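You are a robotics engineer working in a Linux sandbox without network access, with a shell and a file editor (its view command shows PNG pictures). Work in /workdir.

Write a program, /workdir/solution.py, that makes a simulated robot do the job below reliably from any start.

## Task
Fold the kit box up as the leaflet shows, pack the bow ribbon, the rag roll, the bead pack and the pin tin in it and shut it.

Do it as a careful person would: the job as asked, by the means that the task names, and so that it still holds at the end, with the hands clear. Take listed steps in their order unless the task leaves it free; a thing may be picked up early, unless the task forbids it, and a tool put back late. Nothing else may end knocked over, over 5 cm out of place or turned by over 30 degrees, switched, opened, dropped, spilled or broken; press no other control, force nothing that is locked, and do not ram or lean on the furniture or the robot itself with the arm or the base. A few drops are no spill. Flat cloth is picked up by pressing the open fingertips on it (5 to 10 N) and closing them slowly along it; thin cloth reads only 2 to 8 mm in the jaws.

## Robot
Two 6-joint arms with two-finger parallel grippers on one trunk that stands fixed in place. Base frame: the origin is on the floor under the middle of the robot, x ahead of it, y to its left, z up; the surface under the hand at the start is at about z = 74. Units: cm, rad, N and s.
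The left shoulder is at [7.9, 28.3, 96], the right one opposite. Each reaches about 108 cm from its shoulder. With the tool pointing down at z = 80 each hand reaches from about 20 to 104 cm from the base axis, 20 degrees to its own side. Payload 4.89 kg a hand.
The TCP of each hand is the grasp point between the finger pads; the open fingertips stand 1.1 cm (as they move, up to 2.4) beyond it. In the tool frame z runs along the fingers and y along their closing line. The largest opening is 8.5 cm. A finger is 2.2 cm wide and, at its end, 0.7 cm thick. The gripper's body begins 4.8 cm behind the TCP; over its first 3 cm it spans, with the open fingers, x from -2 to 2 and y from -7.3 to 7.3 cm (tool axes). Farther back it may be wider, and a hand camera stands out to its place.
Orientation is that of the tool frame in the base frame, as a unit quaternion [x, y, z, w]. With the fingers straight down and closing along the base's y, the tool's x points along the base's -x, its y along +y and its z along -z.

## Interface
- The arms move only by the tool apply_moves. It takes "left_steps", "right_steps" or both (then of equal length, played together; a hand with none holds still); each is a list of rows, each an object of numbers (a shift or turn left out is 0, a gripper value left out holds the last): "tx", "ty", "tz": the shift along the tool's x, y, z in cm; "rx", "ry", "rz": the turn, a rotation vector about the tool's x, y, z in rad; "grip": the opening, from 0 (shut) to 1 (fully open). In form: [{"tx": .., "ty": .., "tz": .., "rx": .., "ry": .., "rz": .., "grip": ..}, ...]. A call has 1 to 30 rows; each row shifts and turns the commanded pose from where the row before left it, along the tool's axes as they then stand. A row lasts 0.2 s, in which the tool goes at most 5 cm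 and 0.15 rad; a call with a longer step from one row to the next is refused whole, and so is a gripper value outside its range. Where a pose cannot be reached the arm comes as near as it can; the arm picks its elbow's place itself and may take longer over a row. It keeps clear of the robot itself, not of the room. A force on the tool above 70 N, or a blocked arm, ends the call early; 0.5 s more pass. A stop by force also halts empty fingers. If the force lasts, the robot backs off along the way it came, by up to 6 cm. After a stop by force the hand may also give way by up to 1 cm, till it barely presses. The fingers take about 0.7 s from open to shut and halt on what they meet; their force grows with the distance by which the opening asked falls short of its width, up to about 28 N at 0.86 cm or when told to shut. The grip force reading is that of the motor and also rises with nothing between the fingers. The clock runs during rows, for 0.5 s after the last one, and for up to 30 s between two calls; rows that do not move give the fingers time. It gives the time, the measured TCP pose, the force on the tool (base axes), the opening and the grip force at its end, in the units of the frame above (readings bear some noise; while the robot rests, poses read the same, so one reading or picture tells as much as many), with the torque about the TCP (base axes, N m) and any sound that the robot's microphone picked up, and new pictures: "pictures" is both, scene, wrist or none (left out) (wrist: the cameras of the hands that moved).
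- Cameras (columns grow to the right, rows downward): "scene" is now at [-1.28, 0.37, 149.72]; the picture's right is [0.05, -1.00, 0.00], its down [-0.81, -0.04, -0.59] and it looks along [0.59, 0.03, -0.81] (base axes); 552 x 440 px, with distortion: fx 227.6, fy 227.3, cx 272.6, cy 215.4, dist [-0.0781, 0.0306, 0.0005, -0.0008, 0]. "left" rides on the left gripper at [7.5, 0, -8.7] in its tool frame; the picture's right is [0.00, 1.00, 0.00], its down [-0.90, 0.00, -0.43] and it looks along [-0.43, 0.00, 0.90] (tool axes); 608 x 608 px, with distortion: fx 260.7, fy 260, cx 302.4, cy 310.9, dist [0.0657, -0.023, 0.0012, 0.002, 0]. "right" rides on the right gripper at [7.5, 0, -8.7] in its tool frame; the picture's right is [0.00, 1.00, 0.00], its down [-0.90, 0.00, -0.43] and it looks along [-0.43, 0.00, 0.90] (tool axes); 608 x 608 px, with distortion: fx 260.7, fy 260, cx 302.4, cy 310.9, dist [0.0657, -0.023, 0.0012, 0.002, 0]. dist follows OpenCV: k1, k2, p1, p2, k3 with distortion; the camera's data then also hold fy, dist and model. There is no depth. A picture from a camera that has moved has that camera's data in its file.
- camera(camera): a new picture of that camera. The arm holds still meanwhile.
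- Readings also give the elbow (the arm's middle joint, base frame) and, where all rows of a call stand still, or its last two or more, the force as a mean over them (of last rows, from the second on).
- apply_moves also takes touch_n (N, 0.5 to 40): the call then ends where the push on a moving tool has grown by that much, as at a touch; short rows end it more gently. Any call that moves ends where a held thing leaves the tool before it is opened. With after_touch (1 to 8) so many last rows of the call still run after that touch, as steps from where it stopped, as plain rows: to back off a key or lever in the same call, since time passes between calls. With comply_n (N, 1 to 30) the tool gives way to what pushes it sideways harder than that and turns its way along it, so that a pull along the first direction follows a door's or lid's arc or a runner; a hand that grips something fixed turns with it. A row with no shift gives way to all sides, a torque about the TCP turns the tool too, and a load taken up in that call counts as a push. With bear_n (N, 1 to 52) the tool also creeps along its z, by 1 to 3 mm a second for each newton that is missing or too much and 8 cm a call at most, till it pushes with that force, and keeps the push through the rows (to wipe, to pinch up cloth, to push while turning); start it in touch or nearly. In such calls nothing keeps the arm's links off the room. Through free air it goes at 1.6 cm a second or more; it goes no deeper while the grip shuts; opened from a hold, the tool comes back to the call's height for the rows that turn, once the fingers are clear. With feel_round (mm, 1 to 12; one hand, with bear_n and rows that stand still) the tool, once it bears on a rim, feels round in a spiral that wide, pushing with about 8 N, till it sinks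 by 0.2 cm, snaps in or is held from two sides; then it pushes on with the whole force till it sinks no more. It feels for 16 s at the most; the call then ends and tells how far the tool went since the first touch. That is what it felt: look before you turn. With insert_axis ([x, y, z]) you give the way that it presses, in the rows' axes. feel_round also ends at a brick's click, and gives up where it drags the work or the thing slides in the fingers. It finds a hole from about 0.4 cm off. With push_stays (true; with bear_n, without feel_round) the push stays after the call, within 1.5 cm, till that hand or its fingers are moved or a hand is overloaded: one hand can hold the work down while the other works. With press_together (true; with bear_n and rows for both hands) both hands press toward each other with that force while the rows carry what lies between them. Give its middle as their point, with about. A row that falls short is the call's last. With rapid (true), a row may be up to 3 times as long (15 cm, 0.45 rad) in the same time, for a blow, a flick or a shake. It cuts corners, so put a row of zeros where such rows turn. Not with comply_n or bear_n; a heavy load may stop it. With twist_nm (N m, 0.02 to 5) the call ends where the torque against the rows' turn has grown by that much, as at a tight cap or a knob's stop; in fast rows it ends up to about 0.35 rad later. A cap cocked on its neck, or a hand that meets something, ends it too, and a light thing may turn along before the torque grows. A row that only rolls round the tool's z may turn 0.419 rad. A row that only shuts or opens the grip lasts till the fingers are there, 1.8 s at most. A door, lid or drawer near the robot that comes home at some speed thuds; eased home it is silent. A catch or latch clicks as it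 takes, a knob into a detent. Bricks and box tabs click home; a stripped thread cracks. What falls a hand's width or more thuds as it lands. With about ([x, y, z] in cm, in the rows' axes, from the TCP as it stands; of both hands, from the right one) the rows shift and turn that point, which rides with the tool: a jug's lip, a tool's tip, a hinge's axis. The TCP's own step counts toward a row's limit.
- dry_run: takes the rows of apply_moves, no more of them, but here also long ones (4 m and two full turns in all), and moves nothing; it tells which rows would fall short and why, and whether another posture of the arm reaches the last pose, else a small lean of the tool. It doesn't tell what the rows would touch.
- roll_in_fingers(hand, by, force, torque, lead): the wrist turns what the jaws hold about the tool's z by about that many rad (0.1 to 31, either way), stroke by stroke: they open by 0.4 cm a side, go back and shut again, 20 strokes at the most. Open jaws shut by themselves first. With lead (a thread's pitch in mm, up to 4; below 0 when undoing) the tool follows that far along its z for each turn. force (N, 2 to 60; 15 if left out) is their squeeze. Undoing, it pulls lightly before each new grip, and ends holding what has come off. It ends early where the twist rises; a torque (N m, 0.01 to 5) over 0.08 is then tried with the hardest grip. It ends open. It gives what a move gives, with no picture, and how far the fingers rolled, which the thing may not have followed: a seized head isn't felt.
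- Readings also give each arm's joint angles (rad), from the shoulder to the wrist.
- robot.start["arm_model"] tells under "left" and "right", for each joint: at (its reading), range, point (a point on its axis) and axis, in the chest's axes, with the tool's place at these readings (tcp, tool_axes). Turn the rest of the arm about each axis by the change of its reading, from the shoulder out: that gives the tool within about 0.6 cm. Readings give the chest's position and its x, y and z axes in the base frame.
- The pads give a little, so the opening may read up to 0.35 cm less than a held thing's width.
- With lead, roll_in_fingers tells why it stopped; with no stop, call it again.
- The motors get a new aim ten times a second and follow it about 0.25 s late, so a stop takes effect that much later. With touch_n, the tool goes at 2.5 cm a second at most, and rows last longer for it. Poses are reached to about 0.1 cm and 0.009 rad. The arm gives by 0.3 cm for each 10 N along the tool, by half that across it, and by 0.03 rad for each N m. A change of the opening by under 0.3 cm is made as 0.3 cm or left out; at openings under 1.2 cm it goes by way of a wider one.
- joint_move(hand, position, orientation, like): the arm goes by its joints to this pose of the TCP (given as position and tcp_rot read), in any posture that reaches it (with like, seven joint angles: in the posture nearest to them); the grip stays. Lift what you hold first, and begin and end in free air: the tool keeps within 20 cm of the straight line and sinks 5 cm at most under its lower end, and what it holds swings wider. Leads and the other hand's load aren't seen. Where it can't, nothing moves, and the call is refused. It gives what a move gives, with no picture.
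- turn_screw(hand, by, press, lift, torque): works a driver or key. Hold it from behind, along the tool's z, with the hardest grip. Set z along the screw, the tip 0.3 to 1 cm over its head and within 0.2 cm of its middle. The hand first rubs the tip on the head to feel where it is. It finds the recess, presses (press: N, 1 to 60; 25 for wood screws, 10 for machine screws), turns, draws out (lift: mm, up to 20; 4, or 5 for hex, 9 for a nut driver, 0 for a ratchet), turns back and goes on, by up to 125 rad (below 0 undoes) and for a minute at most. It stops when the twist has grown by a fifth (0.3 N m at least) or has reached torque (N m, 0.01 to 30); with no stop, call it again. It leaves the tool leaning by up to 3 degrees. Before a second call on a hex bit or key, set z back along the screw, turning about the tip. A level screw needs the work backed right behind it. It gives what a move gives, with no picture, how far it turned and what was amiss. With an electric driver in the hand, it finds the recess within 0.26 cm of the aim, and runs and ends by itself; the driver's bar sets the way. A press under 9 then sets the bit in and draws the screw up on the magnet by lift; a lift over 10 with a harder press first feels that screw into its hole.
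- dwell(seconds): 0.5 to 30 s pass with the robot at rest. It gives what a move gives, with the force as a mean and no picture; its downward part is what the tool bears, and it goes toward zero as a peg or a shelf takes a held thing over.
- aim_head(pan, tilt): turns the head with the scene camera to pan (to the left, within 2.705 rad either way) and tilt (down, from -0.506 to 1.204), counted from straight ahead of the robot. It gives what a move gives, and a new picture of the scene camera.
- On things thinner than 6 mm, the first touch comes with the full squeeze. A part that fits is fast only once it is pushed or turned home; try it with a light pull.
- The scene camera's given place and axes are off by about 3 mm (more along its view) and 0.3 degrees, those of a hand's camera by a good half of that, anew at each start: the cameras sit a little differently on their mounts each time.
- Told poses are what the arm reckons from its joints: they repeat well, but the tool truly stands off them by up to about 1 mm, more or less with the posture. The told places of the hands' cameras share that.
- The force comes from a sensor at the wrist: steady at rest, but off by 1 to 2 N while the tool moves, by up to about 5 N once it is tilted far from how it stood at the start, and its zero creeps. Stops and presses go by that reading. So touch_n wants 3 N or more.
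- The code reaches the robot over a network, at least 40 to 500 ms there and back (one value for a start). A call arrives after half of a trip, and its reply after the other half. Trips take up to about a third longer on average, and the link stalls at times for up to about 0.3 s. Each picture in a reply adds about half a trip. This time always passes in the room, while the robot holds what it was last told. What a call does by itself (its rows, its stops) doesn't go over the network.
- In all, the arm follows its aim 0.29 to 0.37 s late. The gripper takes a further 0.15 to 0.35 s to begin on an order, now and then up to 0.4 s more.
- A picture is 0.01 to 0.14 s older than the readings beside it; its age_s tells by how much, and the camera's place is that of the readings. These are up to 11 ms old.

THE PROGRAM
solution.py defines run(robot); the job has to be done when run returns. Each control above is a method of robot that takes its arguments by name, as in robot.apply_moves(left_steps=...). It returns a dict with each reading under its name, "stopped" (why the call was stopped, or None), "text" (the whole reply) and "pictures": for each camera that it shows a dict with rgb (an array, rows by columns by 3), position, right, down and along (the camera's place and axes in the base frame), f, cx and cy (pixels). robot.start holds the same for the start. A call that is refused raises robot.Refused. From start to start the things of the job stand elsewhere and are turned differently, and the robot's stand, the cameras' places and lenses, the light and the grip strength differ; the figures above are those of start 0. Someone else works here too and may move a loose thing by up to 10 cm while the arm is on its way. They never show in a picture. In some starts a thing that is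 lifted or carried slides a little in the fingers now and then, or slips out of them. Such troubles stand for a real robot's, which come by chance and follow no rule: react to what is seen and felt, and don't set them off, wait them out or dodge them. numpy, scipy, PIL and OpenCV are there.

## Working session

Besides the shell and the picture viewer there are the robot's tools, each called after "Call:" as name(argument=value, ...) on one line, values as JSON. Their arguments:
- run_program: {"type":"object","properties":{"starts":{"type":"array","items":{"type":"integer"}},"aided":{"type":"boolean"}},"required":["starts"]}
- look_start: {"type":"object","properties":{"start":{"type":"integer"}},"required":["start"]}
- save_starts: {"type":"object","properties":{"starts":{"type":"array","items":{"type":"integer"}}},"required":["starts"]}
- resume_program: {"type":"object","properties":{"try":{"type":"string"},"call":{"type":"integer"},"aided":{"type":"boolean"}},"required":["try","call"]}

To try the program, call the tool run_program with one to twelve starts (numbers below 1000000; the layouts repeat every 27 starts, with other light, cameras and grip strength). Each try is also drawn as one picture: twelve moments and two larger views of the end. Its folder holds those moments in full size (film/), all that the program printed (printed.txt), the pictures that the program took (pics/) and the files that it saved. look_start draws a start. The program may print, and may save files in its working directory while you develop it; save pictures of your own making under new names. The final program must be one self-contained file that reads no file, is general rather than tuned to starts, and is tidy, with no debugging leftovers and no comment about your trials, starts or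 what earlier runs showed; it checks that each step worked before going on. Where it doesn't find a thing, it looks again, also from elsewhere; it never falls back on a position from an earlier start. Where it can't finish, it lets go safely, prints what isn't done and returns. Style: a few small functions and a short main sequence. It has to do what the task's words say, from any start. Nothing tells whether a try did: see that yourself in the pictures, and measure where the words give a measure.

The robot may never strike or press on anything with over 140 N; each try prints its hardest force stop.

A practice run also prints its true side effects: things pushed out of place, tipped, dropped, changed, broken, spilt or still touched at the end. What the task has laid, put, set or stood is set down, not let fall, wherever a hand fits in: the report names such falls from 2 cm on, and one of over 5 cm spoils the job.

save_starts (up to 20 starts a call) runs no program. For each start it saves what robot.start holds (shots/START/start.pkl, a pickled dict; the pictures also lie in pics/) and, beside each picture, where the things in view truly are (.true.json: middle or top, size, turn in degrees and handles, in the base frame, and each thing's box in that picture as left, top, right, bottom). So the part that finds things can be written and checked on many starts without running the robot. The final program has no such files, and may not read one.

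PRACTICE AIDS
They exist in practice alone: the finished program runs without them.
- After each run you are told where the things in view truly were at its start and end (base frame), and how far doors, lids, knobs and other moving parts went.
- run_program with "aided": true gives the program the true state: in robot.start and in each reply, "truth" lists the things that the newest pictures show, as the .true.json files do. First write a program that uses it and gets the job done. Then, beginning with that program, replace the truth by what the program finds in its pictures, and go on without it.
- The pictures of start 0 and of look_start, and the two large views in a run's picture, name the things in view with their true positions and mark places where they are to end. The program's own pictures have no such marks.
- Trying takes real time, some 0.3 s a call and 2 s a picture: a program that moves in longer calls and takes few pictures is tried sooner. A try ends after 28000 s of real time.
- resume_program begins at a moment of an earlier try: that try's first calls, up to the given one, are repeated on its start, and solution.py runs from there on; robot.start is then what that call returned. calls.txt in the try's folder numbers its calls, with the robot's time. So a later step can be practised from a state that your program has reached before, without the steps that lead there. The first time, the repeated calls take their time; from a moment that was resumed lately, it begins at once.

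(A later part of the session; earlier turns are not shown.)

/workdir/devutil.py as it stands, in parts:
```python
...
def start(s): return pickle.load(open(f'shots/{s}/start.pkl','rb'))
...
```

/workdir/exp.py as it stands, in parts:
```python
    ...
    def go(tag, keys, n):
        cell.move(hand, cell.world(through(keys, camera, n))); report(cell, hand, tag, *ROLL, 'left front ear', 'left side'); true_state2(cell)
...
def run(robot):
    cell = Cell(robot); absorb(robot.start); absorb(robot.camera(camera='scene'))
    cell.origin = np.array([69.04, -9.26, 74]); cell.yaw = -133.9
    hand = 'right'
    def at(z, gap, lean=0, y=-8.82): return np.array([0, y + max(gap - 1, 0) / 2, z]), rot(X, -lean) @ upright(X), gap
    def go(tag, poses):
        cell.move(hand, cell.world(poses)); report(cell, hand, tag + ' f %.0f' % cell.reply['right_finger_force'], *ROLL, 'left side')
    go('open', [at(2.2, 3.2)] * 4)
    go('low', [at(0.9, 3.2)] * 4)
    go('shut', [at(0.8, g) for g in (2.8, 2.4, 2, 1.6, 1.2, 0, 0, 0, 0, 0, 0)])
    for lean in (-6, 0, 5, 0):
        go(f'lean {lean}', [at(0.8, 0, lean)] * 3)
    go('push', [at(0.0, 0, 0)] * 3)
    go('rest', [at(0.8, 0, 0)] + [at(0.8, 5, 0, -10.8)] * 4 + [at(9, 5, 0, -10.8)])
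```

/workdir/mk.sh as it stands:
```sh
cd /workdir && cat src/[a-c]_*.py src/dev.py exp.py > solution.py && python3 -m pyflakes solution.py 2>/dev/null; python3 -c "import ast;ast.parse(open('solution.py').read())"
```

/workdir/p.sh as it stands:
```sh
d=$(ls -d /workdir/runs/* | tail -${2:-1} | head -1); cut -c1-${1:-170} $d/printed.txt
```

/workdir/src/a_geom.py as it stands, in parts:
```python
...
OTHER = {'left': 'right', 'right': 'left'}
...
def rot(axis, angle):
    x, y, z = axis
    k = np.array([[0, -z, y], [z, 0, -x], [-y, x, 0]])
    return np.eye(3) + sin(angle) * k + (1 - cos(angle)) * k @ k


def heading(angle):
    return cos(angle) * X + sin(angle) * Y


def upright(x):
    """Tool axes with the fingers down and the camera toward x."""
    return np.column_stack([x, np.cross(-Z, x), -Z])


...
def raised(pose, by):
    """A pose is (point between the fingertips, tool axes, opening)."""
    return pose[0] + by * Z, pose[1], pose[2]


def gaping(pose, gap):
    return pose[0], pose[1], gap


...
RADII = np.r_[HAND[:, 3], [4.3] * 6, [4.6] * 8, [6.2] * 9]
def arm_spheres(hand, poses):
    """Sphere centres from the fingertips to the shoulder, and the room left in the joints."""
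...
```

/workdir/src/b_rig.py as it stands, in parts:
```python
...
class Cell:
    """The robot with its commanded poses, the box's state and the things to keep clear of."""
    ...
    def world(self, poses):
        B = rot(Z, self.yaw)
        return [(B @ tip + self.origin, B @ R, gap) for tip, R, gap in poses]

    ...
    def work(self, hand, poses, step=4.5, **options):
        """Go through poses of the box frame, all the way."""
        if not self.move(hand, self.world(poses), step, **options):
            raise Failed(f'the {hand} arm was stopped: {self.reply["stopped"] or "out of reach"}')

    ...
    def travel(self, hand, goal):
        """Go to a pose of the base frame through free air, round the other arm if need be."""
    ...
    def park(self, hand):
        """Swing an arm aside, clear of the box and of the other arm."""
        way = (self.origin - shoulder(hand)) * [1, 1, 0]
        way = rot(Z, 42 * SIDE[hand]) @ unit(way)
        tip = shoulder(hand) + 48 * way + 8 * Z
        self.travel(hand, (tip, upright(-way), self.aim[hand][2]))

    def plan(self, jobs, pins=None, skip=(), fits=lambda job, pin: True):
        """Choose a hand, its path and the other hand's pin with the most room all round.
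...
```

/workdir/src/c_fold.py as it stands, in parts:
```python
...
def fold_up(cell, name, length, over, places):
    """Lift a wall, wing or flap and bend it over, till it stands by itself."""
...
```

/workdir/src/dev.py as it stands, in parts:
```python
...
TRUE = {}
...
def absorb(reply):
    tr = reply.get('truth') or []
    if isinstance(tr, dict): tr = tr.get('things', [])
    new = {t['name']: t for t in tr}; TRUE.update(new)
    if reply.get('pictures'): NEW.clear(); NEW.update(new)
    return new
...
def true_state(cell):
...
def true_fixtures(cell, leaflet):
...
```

Call:
resume_program(try="049_start14", call=123, aided=true)

```text
start 14: the program ran to its end; ended at 395 s after 19 calls; force stops 0; side effects: none; picture: runs/050_start14/film.png
truly, at the start (base frame, cm): kit box middle [69.3, -9.6, 74.1], turned -134.0 degrees; bow ribbon middle [44.9, 9.8, 76.1], turned -54.0 degrees; kit box inside top [69.4, -9.7, 74.3], turned -134.0 degrees; rag roll middle [51.8, 14.8, 76.2], turned -54.0 degrees; bead pack middle [58.5, 19.6, 76.1], turned -54.0 degrees; pin tin middle [65.2, 24.4, 76.0], turned -54.0 degrees; kit box right front ear middle [52.0, -10.7, 74.1], turned to -0.0 degrees (shut 90.0, open 0.0); kit box right side middle [60.4, -18.8, 74.1], turned to -0.0 degrees (shut 90.0, open 0.0); kit box front wall middle [60.8, -1.4, 74.1], turned to -0.0 degrees (shut 90.0, open 0.0); kit box wall top middle [58.6, 0.7, 74.1], turned to -0.0 degrees (shut 90.0, open 0.0); kit box right back ear middle [68.9, -26.9, 74.1], turned to 0.0 degrees (shut 90.0, open 0.0); goods board middle [55.1, 17.1, 74.4], turned -54.0 degrees; kit box inner wall middle [56.5, 2.7, 74.1], turned to -0.0 degrees (shut 90.0, open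 0.0); kit box back wall middle [77.8, -17.8, 74.1], turned to -0.0 degrees (shut 90.0, open 0.0); kit box left front ear middle [69.7, 7.8, 74.1], turned to -0.0 degrees (shut 90.0, open 0.0); kit box left side middle [78.2, -0.3, 74.1], turned to 0.0 degrees (shut 90.0, open 0.0)
truly, at the end (base frame, cm): kit box middle [69.0, -9.2, 74.2], turned -134.0 degrees; bow ribbon middle [44.9, 10.0, 76.1], turned -53.0 degrees; kit box inside top [69.2, -9.3, 74.3], turned -134.0 degrees; rag roll middle [51.7, 15.1, 76.2], turned -54.0 degrees; bead pack middle [58.3, 19.9, 76.1], turned -54.0 degrees; pin tin middle [65.1, 24.8, 76.0], turned -54.0 degrees; kit box wall top middle [62.6, -3.1, 79.5], turned to 75.3 degrees (shut 90.0, open 0.0); kit box inner wall middle [62.9, -3.3, 77.0], turned to 103.7 degrees (shut 90.0, open 0.0); kit box front wall middle [62.4, -2.8, 76.8], turned to 89.7 degrees (shut 90.0, open 0.0); kit box right front ear middle [57.6, -8.3, 76.9], turned to 89.6 degrees (shut 90.0, open 0.0); kit box left front ear middle [67.7, 2.2, 76.9], turned to 89.6 degrees (shut 90.0, open 0.0); kit box right side middle [62.0, -16.6, 76.8], turned to 88.6 degrees (shut 90.0, open 0.0); kit box left side middle [76.1, -1.8, 76.8], turned to 88.6 degrees (shut 90.0, open 0.0); kit box right back ear middle [70.7, -20.9, 76.9], turned to 79.5 degrees (shut 90.0, open 0.0); kit box left back ear middle [80.9, -10.4, 76.9], turned to 79.3 degrees (shut 90.0, open 0.0); kit box back wall middle [77.6, -17.4, 74.2], turned to -0.0 degrees (shut 90.0, open 0.0)
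truly, parts that move: kit box right front ear turns from 90 (shut) to 0 (open) degrees: -0 at the start, -0 to 99.4 on the way, 89.6 at the end; kit box right side turns from 90 (shut) to 0 (open) degrees: -0 at the start, -0 to 90 on the way, 88.6 at the end; kit box front wall turns from 90 (shut) to 0 (open) degrees: -0 at the start, -0 to 91.5 on the way, 89.7 at the end; kit box wall top turns from 90 (shut) to 0 (open) degrees: -0 at the start, -0 to 93.3 on the way, 75.3 at the end; kit box right back ear turns from 90 (shut) to 0 (open) degrees: 0 at the start, 0 to 80 on the way, 79.5 at the end; kit box inner wall turns from 90 (shut) to 0 (open) degrees: -0 at the start, -0 to 109.4 on the way, 103.7 at the end; kit box back wall turns from 90 (shut) to 0 (open) degrees: -0 at the start, -2.7 to 0.5 on the way, -0 at the end; kit box left front ear turns from 90 (shut) to 0 (open) degrees: -0 at the start, -0 to 98.8 on the way, 89.6 at the end
[373] open f 2: front=87.7 top=81.7 inner=64.2 left side=88.9 err [-0.02 -0.07  0.07] F [ 0.2  -0.64  1.1 ] gap 3.32 [69.04 -9.26] -133.9
[375] low f 1: front=88.3 top=84.9 inner=68.5 left side=88.9 err [ 0.01 -0.06  0.06] F [-0.43 -0.13  2.9 ] gap 3.32 [69.04 -9.26] -133.9
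[379] shut f 20: front=90.0 top=70.8 inner=109.3 left side=88.4 err [ 0.02 -0.06  0.04] F [0.57 0.13 1.7 ] gap 0.92 [69.04 -9.26] -133.9
[382] lean -6 f 20: front=89.9 top=71.2 inner=108.9 left side=88.4 err [ 0.01 -0.06  0.07] F [ 0.99 -0.02  1.2 ] gap 0.92 [69.04 -9.26] -133.9
[384] lean 0 f 20: front=89.9 top=71.7 inner=108.5 left side=88.4 err [-0.04  0.    0.05] F [0.22 0.63 0.4 ] gap 0.92 [69.04 -9.26] -133.9
[386] lean 5 f 23: front=90.5 top=74.4 inner=105.8 left side=88.5 err [0.03 0.03 0.14] F [-0.42  0.29  4.2 ] gap 1.08 [69.04 -9.26] -133.9
[389] lean 0 f 21: front=90.0 top=74.3 inner=105.9 left side=88.6 err [ 0.03 -0.05 -0.01] F [-0.34  0.64 -0.1 ] gap 0.92 [69.04 -9.26] -133.9
[391] push f 21: front=90.0 top=75.0 inner=105.3 left side=88.6 err [ 0.   -0.05  0.77] F [ 4.79 -1.08 17.2 ] gap 0.92 [69.04 -9.26] -133.9
[394] rest f 0: front=89.7 top=75.3 inner=103.7 left side=88.6 err [ 0.05 -0.07 -0.02] F [ 0.15  0.56 -0.4 ] gap 4.99 [69.04 -9.26] -133.9
```

```bash
cd /workdir && cp exp.py exp_roll4.py; tail -2 runs/050*/calls.txt; python - <<'E'
s=open('exp.py').read()
s=s[:s.index("    go('open'")]+'''
    def top(z, x=0): return np.array([x, -8.7, z]), upright(X), 0.0
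    go('above', [top(9)] * 5 + [top(6.2)])
    for z in (5.4, 5.0, 4.6, 4.2, 3.8):
        go(f'press {z}', [top(z)] * 3); print(cell.reply['text'][:0], [k for k in cell.reply if 'sound' in k])
    robot.dwell(seconds=10)
    go('rest', [top(9)])
    print(cell.reply['text'])
    robot.dwell(seconds=20)
    go('rest', [top(10)])
'''
open('exp.py','w').write(s)
E
sh mk.sh
```

```text
141 394.2 s apply_moves
142 394.6 s camera
```

Call:
resume_program(try="050_start14", call=142, aided=true)

```text
start 14: the program ran to its end; ended at 446 s after 19 calls; force stops 0; side effects: none; picture: runs/051_start14/film.png
truly, at the start (base frame, cm): kit box middle [69.3, -9.6, 74.1], turned -134.0 degrees; bow ribbon middle [44.9, 9.8, 76.1], turned -54.0 degrees; kit box inside top [69.4, -9.7, 74.3], turned -134.0 degrees; rag roll middle [51.8, 14.8, 76.2], turned -54.0 degrees; bead pack middle [58.5, 19.6, 76.1], turned -54.0 degrees; pin tin middle [65.2, 24.4, 76.0], turned -54.0 degrees; kit box right front ear middle [52.0, -10.7, 74.1], turned to -0.0 degrees (shut 90.0, open 0.0); kit box right side middle [60.4, -18.8, 74.1], turned to -0.0 degrees (shut 90.0, open 0.0); kit box front wall middle [60.8, -1.4, 74.1], turned to -0.0 degrees (shut 90.0, open 0.0); kit box wall top middle [58.6, 0.7, 74.1], turned to -0.0 degrees (shut 90.0, open 0.0); kit box right back ear middle [68.9, -26.9, 74.1], turned to 0.0 degrees (shut 90.0, open 0.0); goods board middle [55.1, 17.1, 74.4], turned -54.0 degrees; kit box inner wall middle [56.5, 2.7, 74.1], turned to -0.0 degrees (shut 90.0, open 0.0); kit box back wall middle [77.8, -17.8, 74.1], turned to -0.0 degrees (shut 90.0, open 0.0); kit box left front ear middle [69.7, 7.8, 74.1], turned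 to -0.0 degrees (shut 90.0, open 0.0); kit box left side middle [78.2, -0.3, 74.1], turned to 0.0 degrees (shut 90.0, open 0.0)
truly, at the end (base frame, cm): kit box middle [69.1, -9.1, 74.2], turned -134.0 degrees; bow ribbon middle [44.9, 10.0, 76.1], turned -53.0 degrees; kit box inside top [69.2, -9.2, 74.3], turned -134.0 degrees; rag roll middle [51.7, 15.1, 76.2], turned -54.0 degrees; bead pack middle [58.3, 19.9, 76.1], turned -54.0 degrees; pin tin middle [65.1, 24.8, 76.0], turned -54.0 degrees; kit box wall top middle [62.7, -3.0, 79.4], turned to 94.0 degrees (shut 90.0, open 0.0); kit box front wall middle [62.4, -2.8, 76.8], turned to 89.5 degrees (shut 90.0, open 0.0); kit box inner wall middle [63.0, -3.3, 76.8], turned to 85.2 degrees (shut 90.0, open 0.0); kit box right front ear middle [57.7, -8.2, 76.8], turned to 89.6 degrees (shut 90.0, open 0.0); kit box right side middle [62.0, -16.5, 76.8], turned to 89.7 degrees (shut 90.0, open 0.0); kit box left side middle [76.1, -1.8, 76.8], turned to 89.7 degrees (shut 90.0, open 0.0); kit box right back ear middle [70.8, -20.8, 76.8], turned to 79.4 degrees (shut 90.0, open 0.0); kit box left back ear middle [80.9, -10.3, 76.8], turned to 79.3 degrees (shut 90.0, open 0.0); kit box back wall middle [77.6, -17.3, 74.2], turned to -0.1 degrees (shut 90.0, open 0.0); goods board middle [54.9, 17.4, 74.4], turned -54.0 degrees
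truly, parts that move: kit box right front ear turns from 90 (shut) to 0 (open) degrees: -0 at the start, -0 to 90.2 on the way, 89.6 at the end; kit box right side turns from 90 (shut) to 0 (open) degrees: -0 at the start, -0 to 89.7 on the way, 89.7 at the end; kit box front wall turns from 90 (shut) to 0 (open) degrees: -0 at the start, -0 to 90.5 on the way, 89.5 at the end; kit box wall top turns from 90 (shut) to 0 (open) degrees: -0 at the start, -0 to 94 on the way, 94 at the end; kit box right back ear turns from 90 (shut) to 0 (open) degrees: 0 at the start, 0 to 79.7 on the way, 79.4 at the end; kit box inner wall turns from 90 (shut) to 0 (open) degrees: -0 at the start, -0 to 109.4 on the way, 85.2 at the end; kit box back wall turns from 90 (shut) to 0 (open) degrees: -0 at the start, -2.7 to 0.5 on the way, -0.1 at the end; kit box left front ear turns from 90 (shut) to 0 (open) degrees: -0 at the start, -0 to -0 on the way, -0 at the end
[398] above f 19: front=89.7 top=75.3 inner=103.7 left side=88.6 err [-0.03  0.03  0.02] F [0.01 0.57 0.  ] gap 0.0 [69.04 -9.26] -133.9
[400] press 5.4 f 15: front=89.6 top=79.4 inner=99.7 left side=88.7 err [-0.04  0.09  0.26] F [1.85 0.39 6.2 ] gap 0.0 [69.04 -9.26] -133.9
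 []
   ! right heard: click, click
[402] press 5.0 f 15: front=89.6 top=80.5 inner=98.6 left side=88.7 err [-0.05  0.09  0.63] F [ 3.46 -0.28 13.2 ] gap 0.0 [69.04 -9.26] -133.9
 []
[405] press 4.6 f 15: front=90.0 top=81.5 inner=97.6 left side=88.8 err [-0.05  0.14  1.01] F [ 6.08 -0.26 21.9 ] gap 0.0 [69.04 -9.26] -133.9
 []
[407] press 4.2 f 15: front=90.2 top=88.2 inner=91.1 left side=89.1 err [-0.08  0.17  1.33] F [ 6.16  0.38 29.  ] gap 0.0 [69.04 -9.26] -133.9
 []
[409] press 3.8 f 15: front=90.3 top=90.9 inner=88.3 left side=89.3 err [-0.09  0.19  1.7 ] F [10.13  0.87 36.6 ] gap 0.0 [69.04 -9.26] -133.9
 []
[422] rest f 18: front=89.5 top=94.0 inner=85.2 left side=89.7 err [-0.01  0.02  0.01] F [-0.07  0.21 -0.1 ] gap 0.0 [69.04 -9.26] -133.9
time: 422.4
left_position: [53.96, 44.44, 106.34]
left_tcp_rot: [-0.028, 1.0, 0.001, 0.002]
left_wrist_force: [0.0, -0.5, -0.6]
left_wrist_torque: [0.06, -0.01, 0.0]
left_finger_gap: 2.99
left_finger_force: 0.0
left_joint angles: [-0.333, -0.056, 0.0, 1.831, 1.778, 1.571, -0.278]
left_elbow: [4.0, 40.6, 138.43]
right_position: [62.8, -3.24, 85.43]
right_tcp_rot: [-0.392, 0.92, 0.001, -0.001]
right_wrist_force: [0.2, -0.1, -0.1]
right_wrist_torque: [0.05, 0.03, -0.02]
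right_finger_gap: 0.0
right_finger_force: 18.3
right_joint angles: [0.401, 0.614, 0.0, 1.525, 2.136, 1.567, -0.405]
right_elbow: [28.3, -31.79, 130.69]
right joints allow a turn about the tool's z of: [3.316, -2.618]
chest position: [-0.01, -0.0, 95.99]
chest axes: [[1.0, 0.0, 0.0], [0.0, 1.0, 0.0], [0.0, 0.0, 1.0]]
head pan, tilt: [0.019, 0.901]
[445] rest f 19: front=89.5 top=94.0 inner=85.2 left side=89.7 err [-0.    0.04  0.04] F [-0.35  0.22 -0.4 ] gap 0.0 [69.04 -9.26] -133.9
```

```bash
cd /workdir && sh p.sh 200 | head -16; grep -ril "click" runs/*/printed.txt | head
```

```text
[398] above f 19: front=89.7 top=75.3 inner=103.7 left side=88.6 err [-0.03  0.03  0.02] F [0.01 0.57 0.  ] gap 0.0 [69.04 -9.26] -133.9
[400] press 5.4 f 15: front=89.6 top=79.4 inner=99.7 left side=88.7 err [-0.04  0.09  0.26] F [1.85 0.39 6.2 ] gap 0.0 [69.04 -9.26] -133.9
 []
   ! right heard: click, click
[402] press 5.0 f 15: front=89.6 top=80.5 inner=98.6 left side=88.7 err [-0.05  0.09  0.63] F [ 3.46 -0.28 13.2 ] gap 0.0 [69.04 -9.26] -133.9
 []
[405] press 4.6 f 15: front=90.0 top=81.5 inner=97.6 left side=88.8 err [-0.05  0.14  1.01] F [ 6.08 -0.26 21.9 ] gap 0.0 [69.04 -9.26] -133.9
 []
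[407] press 4.2 f 15: front=90.2 top=88.2 inner=91.1 left side=89.1 err [-0.08  0.17  1.33] F [ 6.16  0.38 29.  ] gap 0.0 [69.04 -9.26] -133.9
 []
[409] press 3.8 f 15: front=90.3 top=90.9 inner=88.3 left side=89.3 err [-0.09  0.19  1.7 ] F [10.13  0.87 36.6 ] gap 0.0 [69.04 -9.26] -133.9
 []
[422] rest f 18: front=89.5 top=94.0 inner=85.2 left side=89.7 err [-0.01  0.02  0.01] F [-0.07  0.21 -0.1 ] gap 0.0 [69.04 -9.26] -133.9
time: 422.4
left_position: [53.96, 44.44, 106.34]
left_tcp_rot: [-0.028, 1.0, 0.001, 0.002]
runs/051_start14/printed.txt
```

```bash
cd /workdir && tail -1 runs/051*/calls.txt; cat > exp.py <<'E'
LEAD, SINK, TILT, EDGE = 0.4, 0.5, 146, 1.7
def pack_true(cell, name, spot):
    t = TRUE[name]; c = np.array(t['centre'], float); c[2] = 75.3
    width = min(t['size'][:2]); yaw = TRUE['goods board']['yaw']
    B = rot(Z, -cell.yaw)
    jobs = []
    for a, b in itertools.product((0, 180) if name == 'bead pack' else (0, 45, 90, 135, 180, 225, 270, 315), (1, -1)):
        take = B @ (c - cell.origin), B @ upright(heading(yaw + a)), width + 2
        put = np.array([*spot, 0.75]), upright(b * Y), width + 1
        jobs.append((0, [raised(take, 9), take, raised(put, 9), put]))
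    hand, (_, (over, take, above, put)), _ = cell.plan(jobs)
    cell.park(OTHER[hand])
    cell.travel(hand, cell.world([over])[0]); f0 = cell.robot.dwell(seconds=1)[hand + '_wrist_force']
    held = width - 1.5
    cell.work(hand, [take] + [gaping(take, held)] * 5 + [gaping(over, held)]); print(name, cell.reply[hand + '_finger_gap'], cell.reply[hand + '_finger_force'], np.array(cell.robot.dwell(seconds=1)[hand + '_wrist_force']) - f0)
    cell.travel(hand, cell.world([gaping(above, held)])[0])
    cell.work(hand, [gaping(put, held)] + [put] * 4 + [above], step=2.5)

def run(robot):
    cell = Cell(robot); absorb(robot.start); absorb(robot.camera(camera='scene')); true_state(cell)
    fix = lambda: true_fixtures(cell, (103.5, 10.9, -40))
    fix()
    fold_up(cell, 'left wing', 4.5, 168, (0,))
    fold_up(cell, 'right wing', 4.5, 168, (0,))
    fold_up(cell, 'flap', 4.5, 172, (0,))
    cell.park('right'); cell.park('left'); absorb(robot.camera(camera='scene')); true_state(cell)
    for name, spot in zip(('bow ribbon', 'rag roll', 'bead pack', 'pin tin'), ((3.6, 4), (3.6, -3), (-3.6, 4), (-3.6, -3))):
        t = TRUE.pop(name); fix(); TRUE[name] = t
        cell.fixtures = cell.fixtures[cell.fixtures[:, 2] > 75.1]
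        pack_true(cell, name, spot); TRUE.pop(name)
    absorb(robot.camera(camera='scene'))
E
sh mk.sh
```

```text
161 445.8 s camera
```

Call:
resume_program(try="051_start14", call=161, aided=true)

```text
start 14: the program ran to its end; ended at 732 s after 112 calls; force stops 0; side effects: none; picture: runs/052_start14/film.png
truly, at the start (base frame, cm): kit box middle [69.3, -9.6, 74.1], turned -134.0 degrees; bow ribbon middle [44.9, 9.8, 76.1], turned -54.0 degrees; kit box inside top [69.4, -9.7, 74.3], turned -134.0 degrees; rag roll middle [51.8, 14.8, 76.2], turned -54.0 degrees; bead pack middle [58.5, 19.6, 76.1], turned -54.0 degrees; pin tin middle [65.2, 24.4, 76.0], turned -54.0 degrees; kit box right front ear middle [52.0, -10.7, 74.1], turned to -0.0 degrees (shut 90.0, open 0.0); kit box right side middle [60.4, -18.8, 74.1], turned to -0.0 degrees (shut 90.0, open 0.0); kit box front wall middle [60.8, -1.4, 74.1], turned to -0.0 degrees (shut 90.0, open 0.0); kit box wall top middle [58.6, 0.7, 74.1], turned to -0.0 degrees (shut 90.0, open 0.0); kit box right back ear middle [68.9, -26.9, 74.1], turned to 0.0 degrees (shut 90.0, open 0.0); goods board middle [55.1, 17.1, 74.4], turned -54.0 degrees; kit box inner wall middle [56.5, 2.7, 74.1], turned to -0.0 degrees (shut 90.0, open 0.0); kit box back wall middle [77.8, -17.8, 74.1], turned to -0.0 degrees (shut 90.0, open 0.0); kit box left front ear middle [69.7, 7.8, 74.1], turned to -0.0 degrees (shut 90.0, open 0.0); kit box left side middle [78.2, -0.3, 74.1], turned to 0.0 degrees (shut 90.0, open 0.0)
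truly, at the end (base frame, cm): kit box middle [67.0, -7.9, 74.1], turned -135.0 degrees; bow ribbon middle [67.4, -13.3, 75.5], turned -44.0 degrees; kit box inside top [67.1, -8.1, 74.3], turned -135.0 degrees; rag roll middle [62.4, -8.4, 75.6], turned -44.0 degrees; bead pack middle [72.4, -8.2, 75.5], turned -44.0 degrees; pin tin middle [67.4, -3.2, 75.4], turned -45.0 degrees; kit box wall top middle [60.7, -1.7, 79.4], turned to 93.8 degrees (shut 90.0, open 0.0); kit box left side middle [74.1, -0.7, 76.8], turned to 89.6 degrees (shut 90.0, open 0.0); kit box front wall middle [60.4, -1.5, 76.8], turned to 89.5 degrees (shut 90.0, open 0.0); kit box left back ear middle [78.8, -9.3, 76.8], turned to 79.1 degrees (shut 90.0, open 0.0); kit box right side middle [59.8, -15.2, 76.8], turned to 89.6 degrees (shut 90.0, open 0.0); kit box right back ear middle [68.5, -19.7, 76.8], turned to 79.2 degrees (shut 90.0, open 0.0); kit box back wall middle [75.4, -16.2, 74.1], turned to 0.0 degrees (shut 90.0, open 0.0); goods board middle [54.9, 17.4, 74.4], turned -54.0 degrees; kit box left lid wing middle [90.5, -17.5, 76.2], turned to 91.5 degrees (shut 90.0, open 0.0); kit box lid middle [83.4, -24.2, 74.1], turned to -0.0 degrees (shut 90.0, open 0.0)
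truly, parts that move: kit box right front ear turns from 90 (shut) to 0 (open) degrees: -0 at the start, -0 to 90.2 on the way, 89.6 at the end; kit box right side turns from 90 (shut) to 0 (open) degrees: -0 at the start, -0 to 89.7 on the way, 89.6 at the end; kit box front wall turns from 90 (shut) to 0 (open) degrees: -0 at the start, -0 to 90.3 on the way, 89.5 at the end; kit box wall top turns from 90 (shut) to 0 (open) degrees: -0 at the start, -0 to 94 on the way, 93.8 at the end; kit box right back ear turns from 90 (shut) to 0 (open) degrees: 0 at the start, 0 to 79.5 on the way, 79.2 at the end; kit box inner wall turns from 90 (shut) to 0 (open) degrees: -0 at the start, -0 to 103.7 on the way, 85.2 at the end; kit box back wall turns from 90 (shut) to 0 (open) degrees: -0 at the start, -0.1 to 0.1 on the way, 0 at the end; kit box left front ear turns from 90 (shut) to 0 (open) degrees: -0 at the start, -0 to -0 on the way, -0 at the end
12] toppled: left wing=166.4 err [ 0.02 -0.02  0.18] F [1.55 0.05 3.9 ] gap 0.0 [67.72 -9.73] -136.9
[516]      rest: left wing=91.8 err [-0.01  0.    0.06] F [ 0.13  0.29 -0.4 ] gap 0.0 [67.72 -9.73] -136.9
   plan right room 0.9
[535] stroke: right wing=39.2 err [-0.08  0.08  0.86] F [ 6.28  0.75 15.8 ] gap 6.95 [67.84 -9.63] -136.0
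[538]      rest: right wing=16.9 err [0.03 0.02 0.05] F [ 0.28  0.15 -0.4 ] gap 8.51 [67.84 -9.63] -136.0
[545] stroke: right wing=59.4 err [-0.12  0.06  0.89] F [ 5.03 -0.72 16.8 ] gap 6.4 [67.88 -9.51] -135.6
[548]      rest: right wing=29.0 err [ 0.02 -0.02  0.06] F [ 0.35  0.5  -0.7 ] gap 8.51 [67.88 -9.51] -135.6
[558] scooped f 20.4: right wing=89.0 err [0.04 0.03 0.22] F [2.47 0.22 3.6 ] gap 0.29 [67.93 -9.32] -135.3
[562] tilted: right wing=144.8 err [ 0.01 -0.06 -0.01] F [ 2.4   0.72 -1.1 ] gap 0.33 [67.93 -9.32] -135.3
[568]      rest: right wing=78.4 err [ 0.05 -0.01 -0.05] F [ 0.64 -0.07 -0.4 ] gap 4.0 [67.93 -9.32] -135.3
[576] toppled: right wing=167.2 err [-0.05 -0.08  0.16] F [-0.22  1.06  3.6 ] gap 0.0 [67.9  -9.27] -135.2
[580]      rest: right wing=92.0 err [ 0.02 -0.03 -0.06] F [ 0.49  0.21 -1.  ] gap 0.0 [67.9  -9.27] -135.2
   plan right room 0.5
[602] stroke: flap=31.2 err [-0.08  0.04  0.85] F [ 0.06  5.09 11.9 ] gap 7.04 [67.9  -9.12] -134.3
[605]      rest: flap=12.4 err [-0.05 -0.08  0.04] F [-0.42  0.29 -0.3 ] gap 8.47 [67.9  -9.12] -134.3
[613] stroke: flap=47.4 err [-0.13  0.18  0.9 ] F [ 0.97  5.15 15.4 ] gap 6.6 [67.49 -8.68] -134.4
[616]      rest: flap=22.4 err [ 0.01 -0.09 -0.04] F [-0.28  0.43 -0.4 ] gap 8.51 [67.49 -8.68] -134.4
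[626] scooped f 9.6: flap=79.0 err [-0.04  0.01  0.26] F [1.44 2.25 5.6 ] gap 0.59 [67.26 -8.46] -134.5
   ! right the right forearm leant on something, up to 17 N
[630] tilted: flap=142.0 err [ 0.01 -0.11  0.33] F [ 3.24 -1.02  0.3 ] gap 0.35 [67.26 -8.46] -134.5
   ! right the right forearm leant on something, up to 17 N
[635]      rest: flap=77.2 err [-0.03 -0.16 -0.01] F [-0.49  0.64 -0.6 ] gap 4.0 [67.26 -8.46] -134.5
[643] toppled: flap=172.0 err [-0.04 -0.1   0.11] F [-0.42  1.13  3.8 ] gap 0.0 [67.26 -8.25] -134.6
[647]      rest: flap=93.7 err [ 0.01 -0.1  -0.05] F [-0.28  0.28 -0.8 ] gap 0.0 [67.26 -8.25] -134.6
   few truths 2
   plan left room 0.8
bow ribbon 5.39 25.1 [0.3 0.  0.5]
   plan left room 0.9
rag roll 5.19 25.2 [-0.7  0.5 -1. ]
   plan left room 1.2
bead pack 4.31 25.0 [-0.2  0.2 -0.6]
   plan left room 1.0
pin tin 4.99 24.5 [-0.3  0.5 -0.8]
```

```bash
cd /workdir && sh p.sh 200 | head -30; tail -1 $(ls -d runs/* | tail -1)/calls.txt
```

```text
   plan right room 1.1
[460] stroke: left wing=33.3 err [-0.04  0.01  0.9 ] F [-2.57 -1.08 13.2 ] gap 6.95 [69.08 -9.12] -133.9
[463]      rest: left wing=12.9 err [ 0.06 -0.01 -0.03] F [ 0.43  0.42 -0.5 ] gap 8.51 [69.08 -9.12] -133.9
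[471] stroke: left wing=44.7 err [-0.08 -0.01  0.79] F [-4.17 -0.02 11.7 ] gap 6.64 [68.91 -9.21] -134.3
[474]      rest: left wing=21.2 err [ 0.06 -0.05  0.05] F [ 0.21 -0.36 -0.3 ] gap 8.51 [68.91 -9.21] -134.3
[482] stroke: left wing=46.4 err [-0.08 -0.01  0.64] F [-3.11 -0.16 10.2 ] gap 6.27 [68.58 -9.32] -135.3
[485]      rest: left wing=25.3 err [-0.   -0.02  0.02] F [ 0.49  0.07 -0.9 ] gap 8.51 [68.58 -9.32] -135.3
[495] scooped f 13.6: left wing=80.9 err [-0.01 -0.07  0.36] F [-0.5   0.19  6.  ] gap 0.55 [67.76 -9.6 ] -137.0
[499] tilted: left wing=144.3 err [ 0.01 -0.06  0.1 ] F [-0.73  0.54  2.2 ] gap 0.33 [67.76 -9.6 ] -137.0
[504]      rest: left wing=78.0 err [ 0.   -0.03  0.03] F [ 0.42  0.16 -0.4 ] gap 4.0 [67.76 -9.6 ] -137.0
[512] toppled: left wing=166.4 err [ 0.02 -0.02  0.18] F [1.55 0.05 3.9 ] gap 0.0 [67.72 -9.73] -136.9
[516]      rest: left wing=91.8 err [-0.01  0.    0.06] F [ 0.13  0.29 -0.4 ] gap 0.0 [67.72 -9.73] -136.9
   plan right room 0.9
[535] stroke: right wing=39.2 err [-0.08  0.08  0.86] F [ 6.28  0.75 15.8 ] gap 6.95 [67.84 -9.63] -136.0
[538]      rest: right wing=16.9 err [0.03 0.02 0.05] F [ 0.28  0.15 -0.4 ] gap 8.51 [67.84 -9.63] -136.0
[545] stroke: right wing=59.4 err [-0.12  0.06  0.89] F [ 5.03 -0.72 16.8 ] gap 6.4 [67.88 -9.51] -135.6
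[548]      rest: right wing=29.0 err [ 0.02 -0.02  0.06] F [ 0.35  0.5  -0.7 ] gap 8.51 [67.88 -9.51] -135.6
[558] scooped f 20.4: right wing=89.0 err [0.04 0.03 0.22] F [2.47 0.22 3.6 ] gap 0.29 [67.93 -9.32] -135.3
[562] tilted: right wing=144.8 err [ 0.01 -0.06 -0.01] F [ 2.4   0.72 -1.1 ] gap 0.33 [67.93 -9.32] -135.3
[568]      rest: right wing=78.4 err [ 0.05 -0.01 -0.05] F [ 0.64 -0.07 -0.4 ] gap 4.0 [67.93 -9.32] -135.3
[576] toppled: right wing=167.2 err [-0.05 -0.08  0.16] F [-0.22  1.06  3.6 ] gap 0.0 [67.9  -9.27] -135.2
[580]      rest: right wing=92.0 err [ 0.02 -0.03 -0.06] F [ 0.49  0.21 -1.  ] gap 0.0 [67.9  -9.27] -135.2
   plan right room 0.5
[602] stroke: flap=31.2 err [-0.08  0.04  0.85] F [ 0.06  5.09 11.9 ] gap 7.04 [67.9  -9.12] -134.3
[605]      rest: flap=12.4 err [-0.05 -0.08  0.04] F [-0.42  0.29 -0.3 ] gap 8.47 [67.9  -9.12] -134.3
[613] stroke: flap=47.4 err [-0.13  0.18  0.9 ] F [ 0.97  5.15 15.4 ] gap 6.6 [67.49 -8.68] -134.4
[616]      rest: flap=22.4 err [ 0.01 -0.09 -0.04] F [-0.28  0.43 -0.4 ] gap 8.51 [67.49 -8.68] -134.4
[626] scooped f 9.6: flap=79.0 err [-0.04  0.01  0.26] F [1.44 2.25 5.6 ] gap 0.59 [67.26 -8.46] -134.5
   ! right the right forearm leant on something, up to 17 N
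[630] tilted: flap=142.0 err [ 0.01 -0.11  0.33] F [ 3.24 -1.02  0.3 ] gap 0.35 [67.26 -8.46] -134.5
273 732.0 s camera
```

```bash
cd /workdir && grep -n " 6[23][0-9]\.[0-9] s" runs/052*/calls.txt; ls runs/052*/film; cat > exp.py <<'E'
def run(robot):
    cell = Cell(robot); r = robot.camera(camera='scene'); absorb(r); absorb(robot.camera(camera='right'));  absorb(robot.camera(camera='left'))
    print(robot.start['text'])
    c, j = arm_spheres('right', [cell.aim['right']]); print(j); print(np.c_[c[0], RADII][16:])
E
sh mk.sh
```

```text
231:231 625.7 s apply_moves
232:232 626.2 s camera
233:233 629.9 s apply_moves
234:234 630.3 s camera
235:235 635.1 s apply_moves
236:236 635.5 s camera
237:237 638.1 s apply_moves
00_394s.png
01_421s.png
02_446s.png
03_471s.png
04_499s.png
05_526s.png
06_589s.png
07_626s.png
08_656s.png
09_692s.png
10_732s.png
11_732s.png
```

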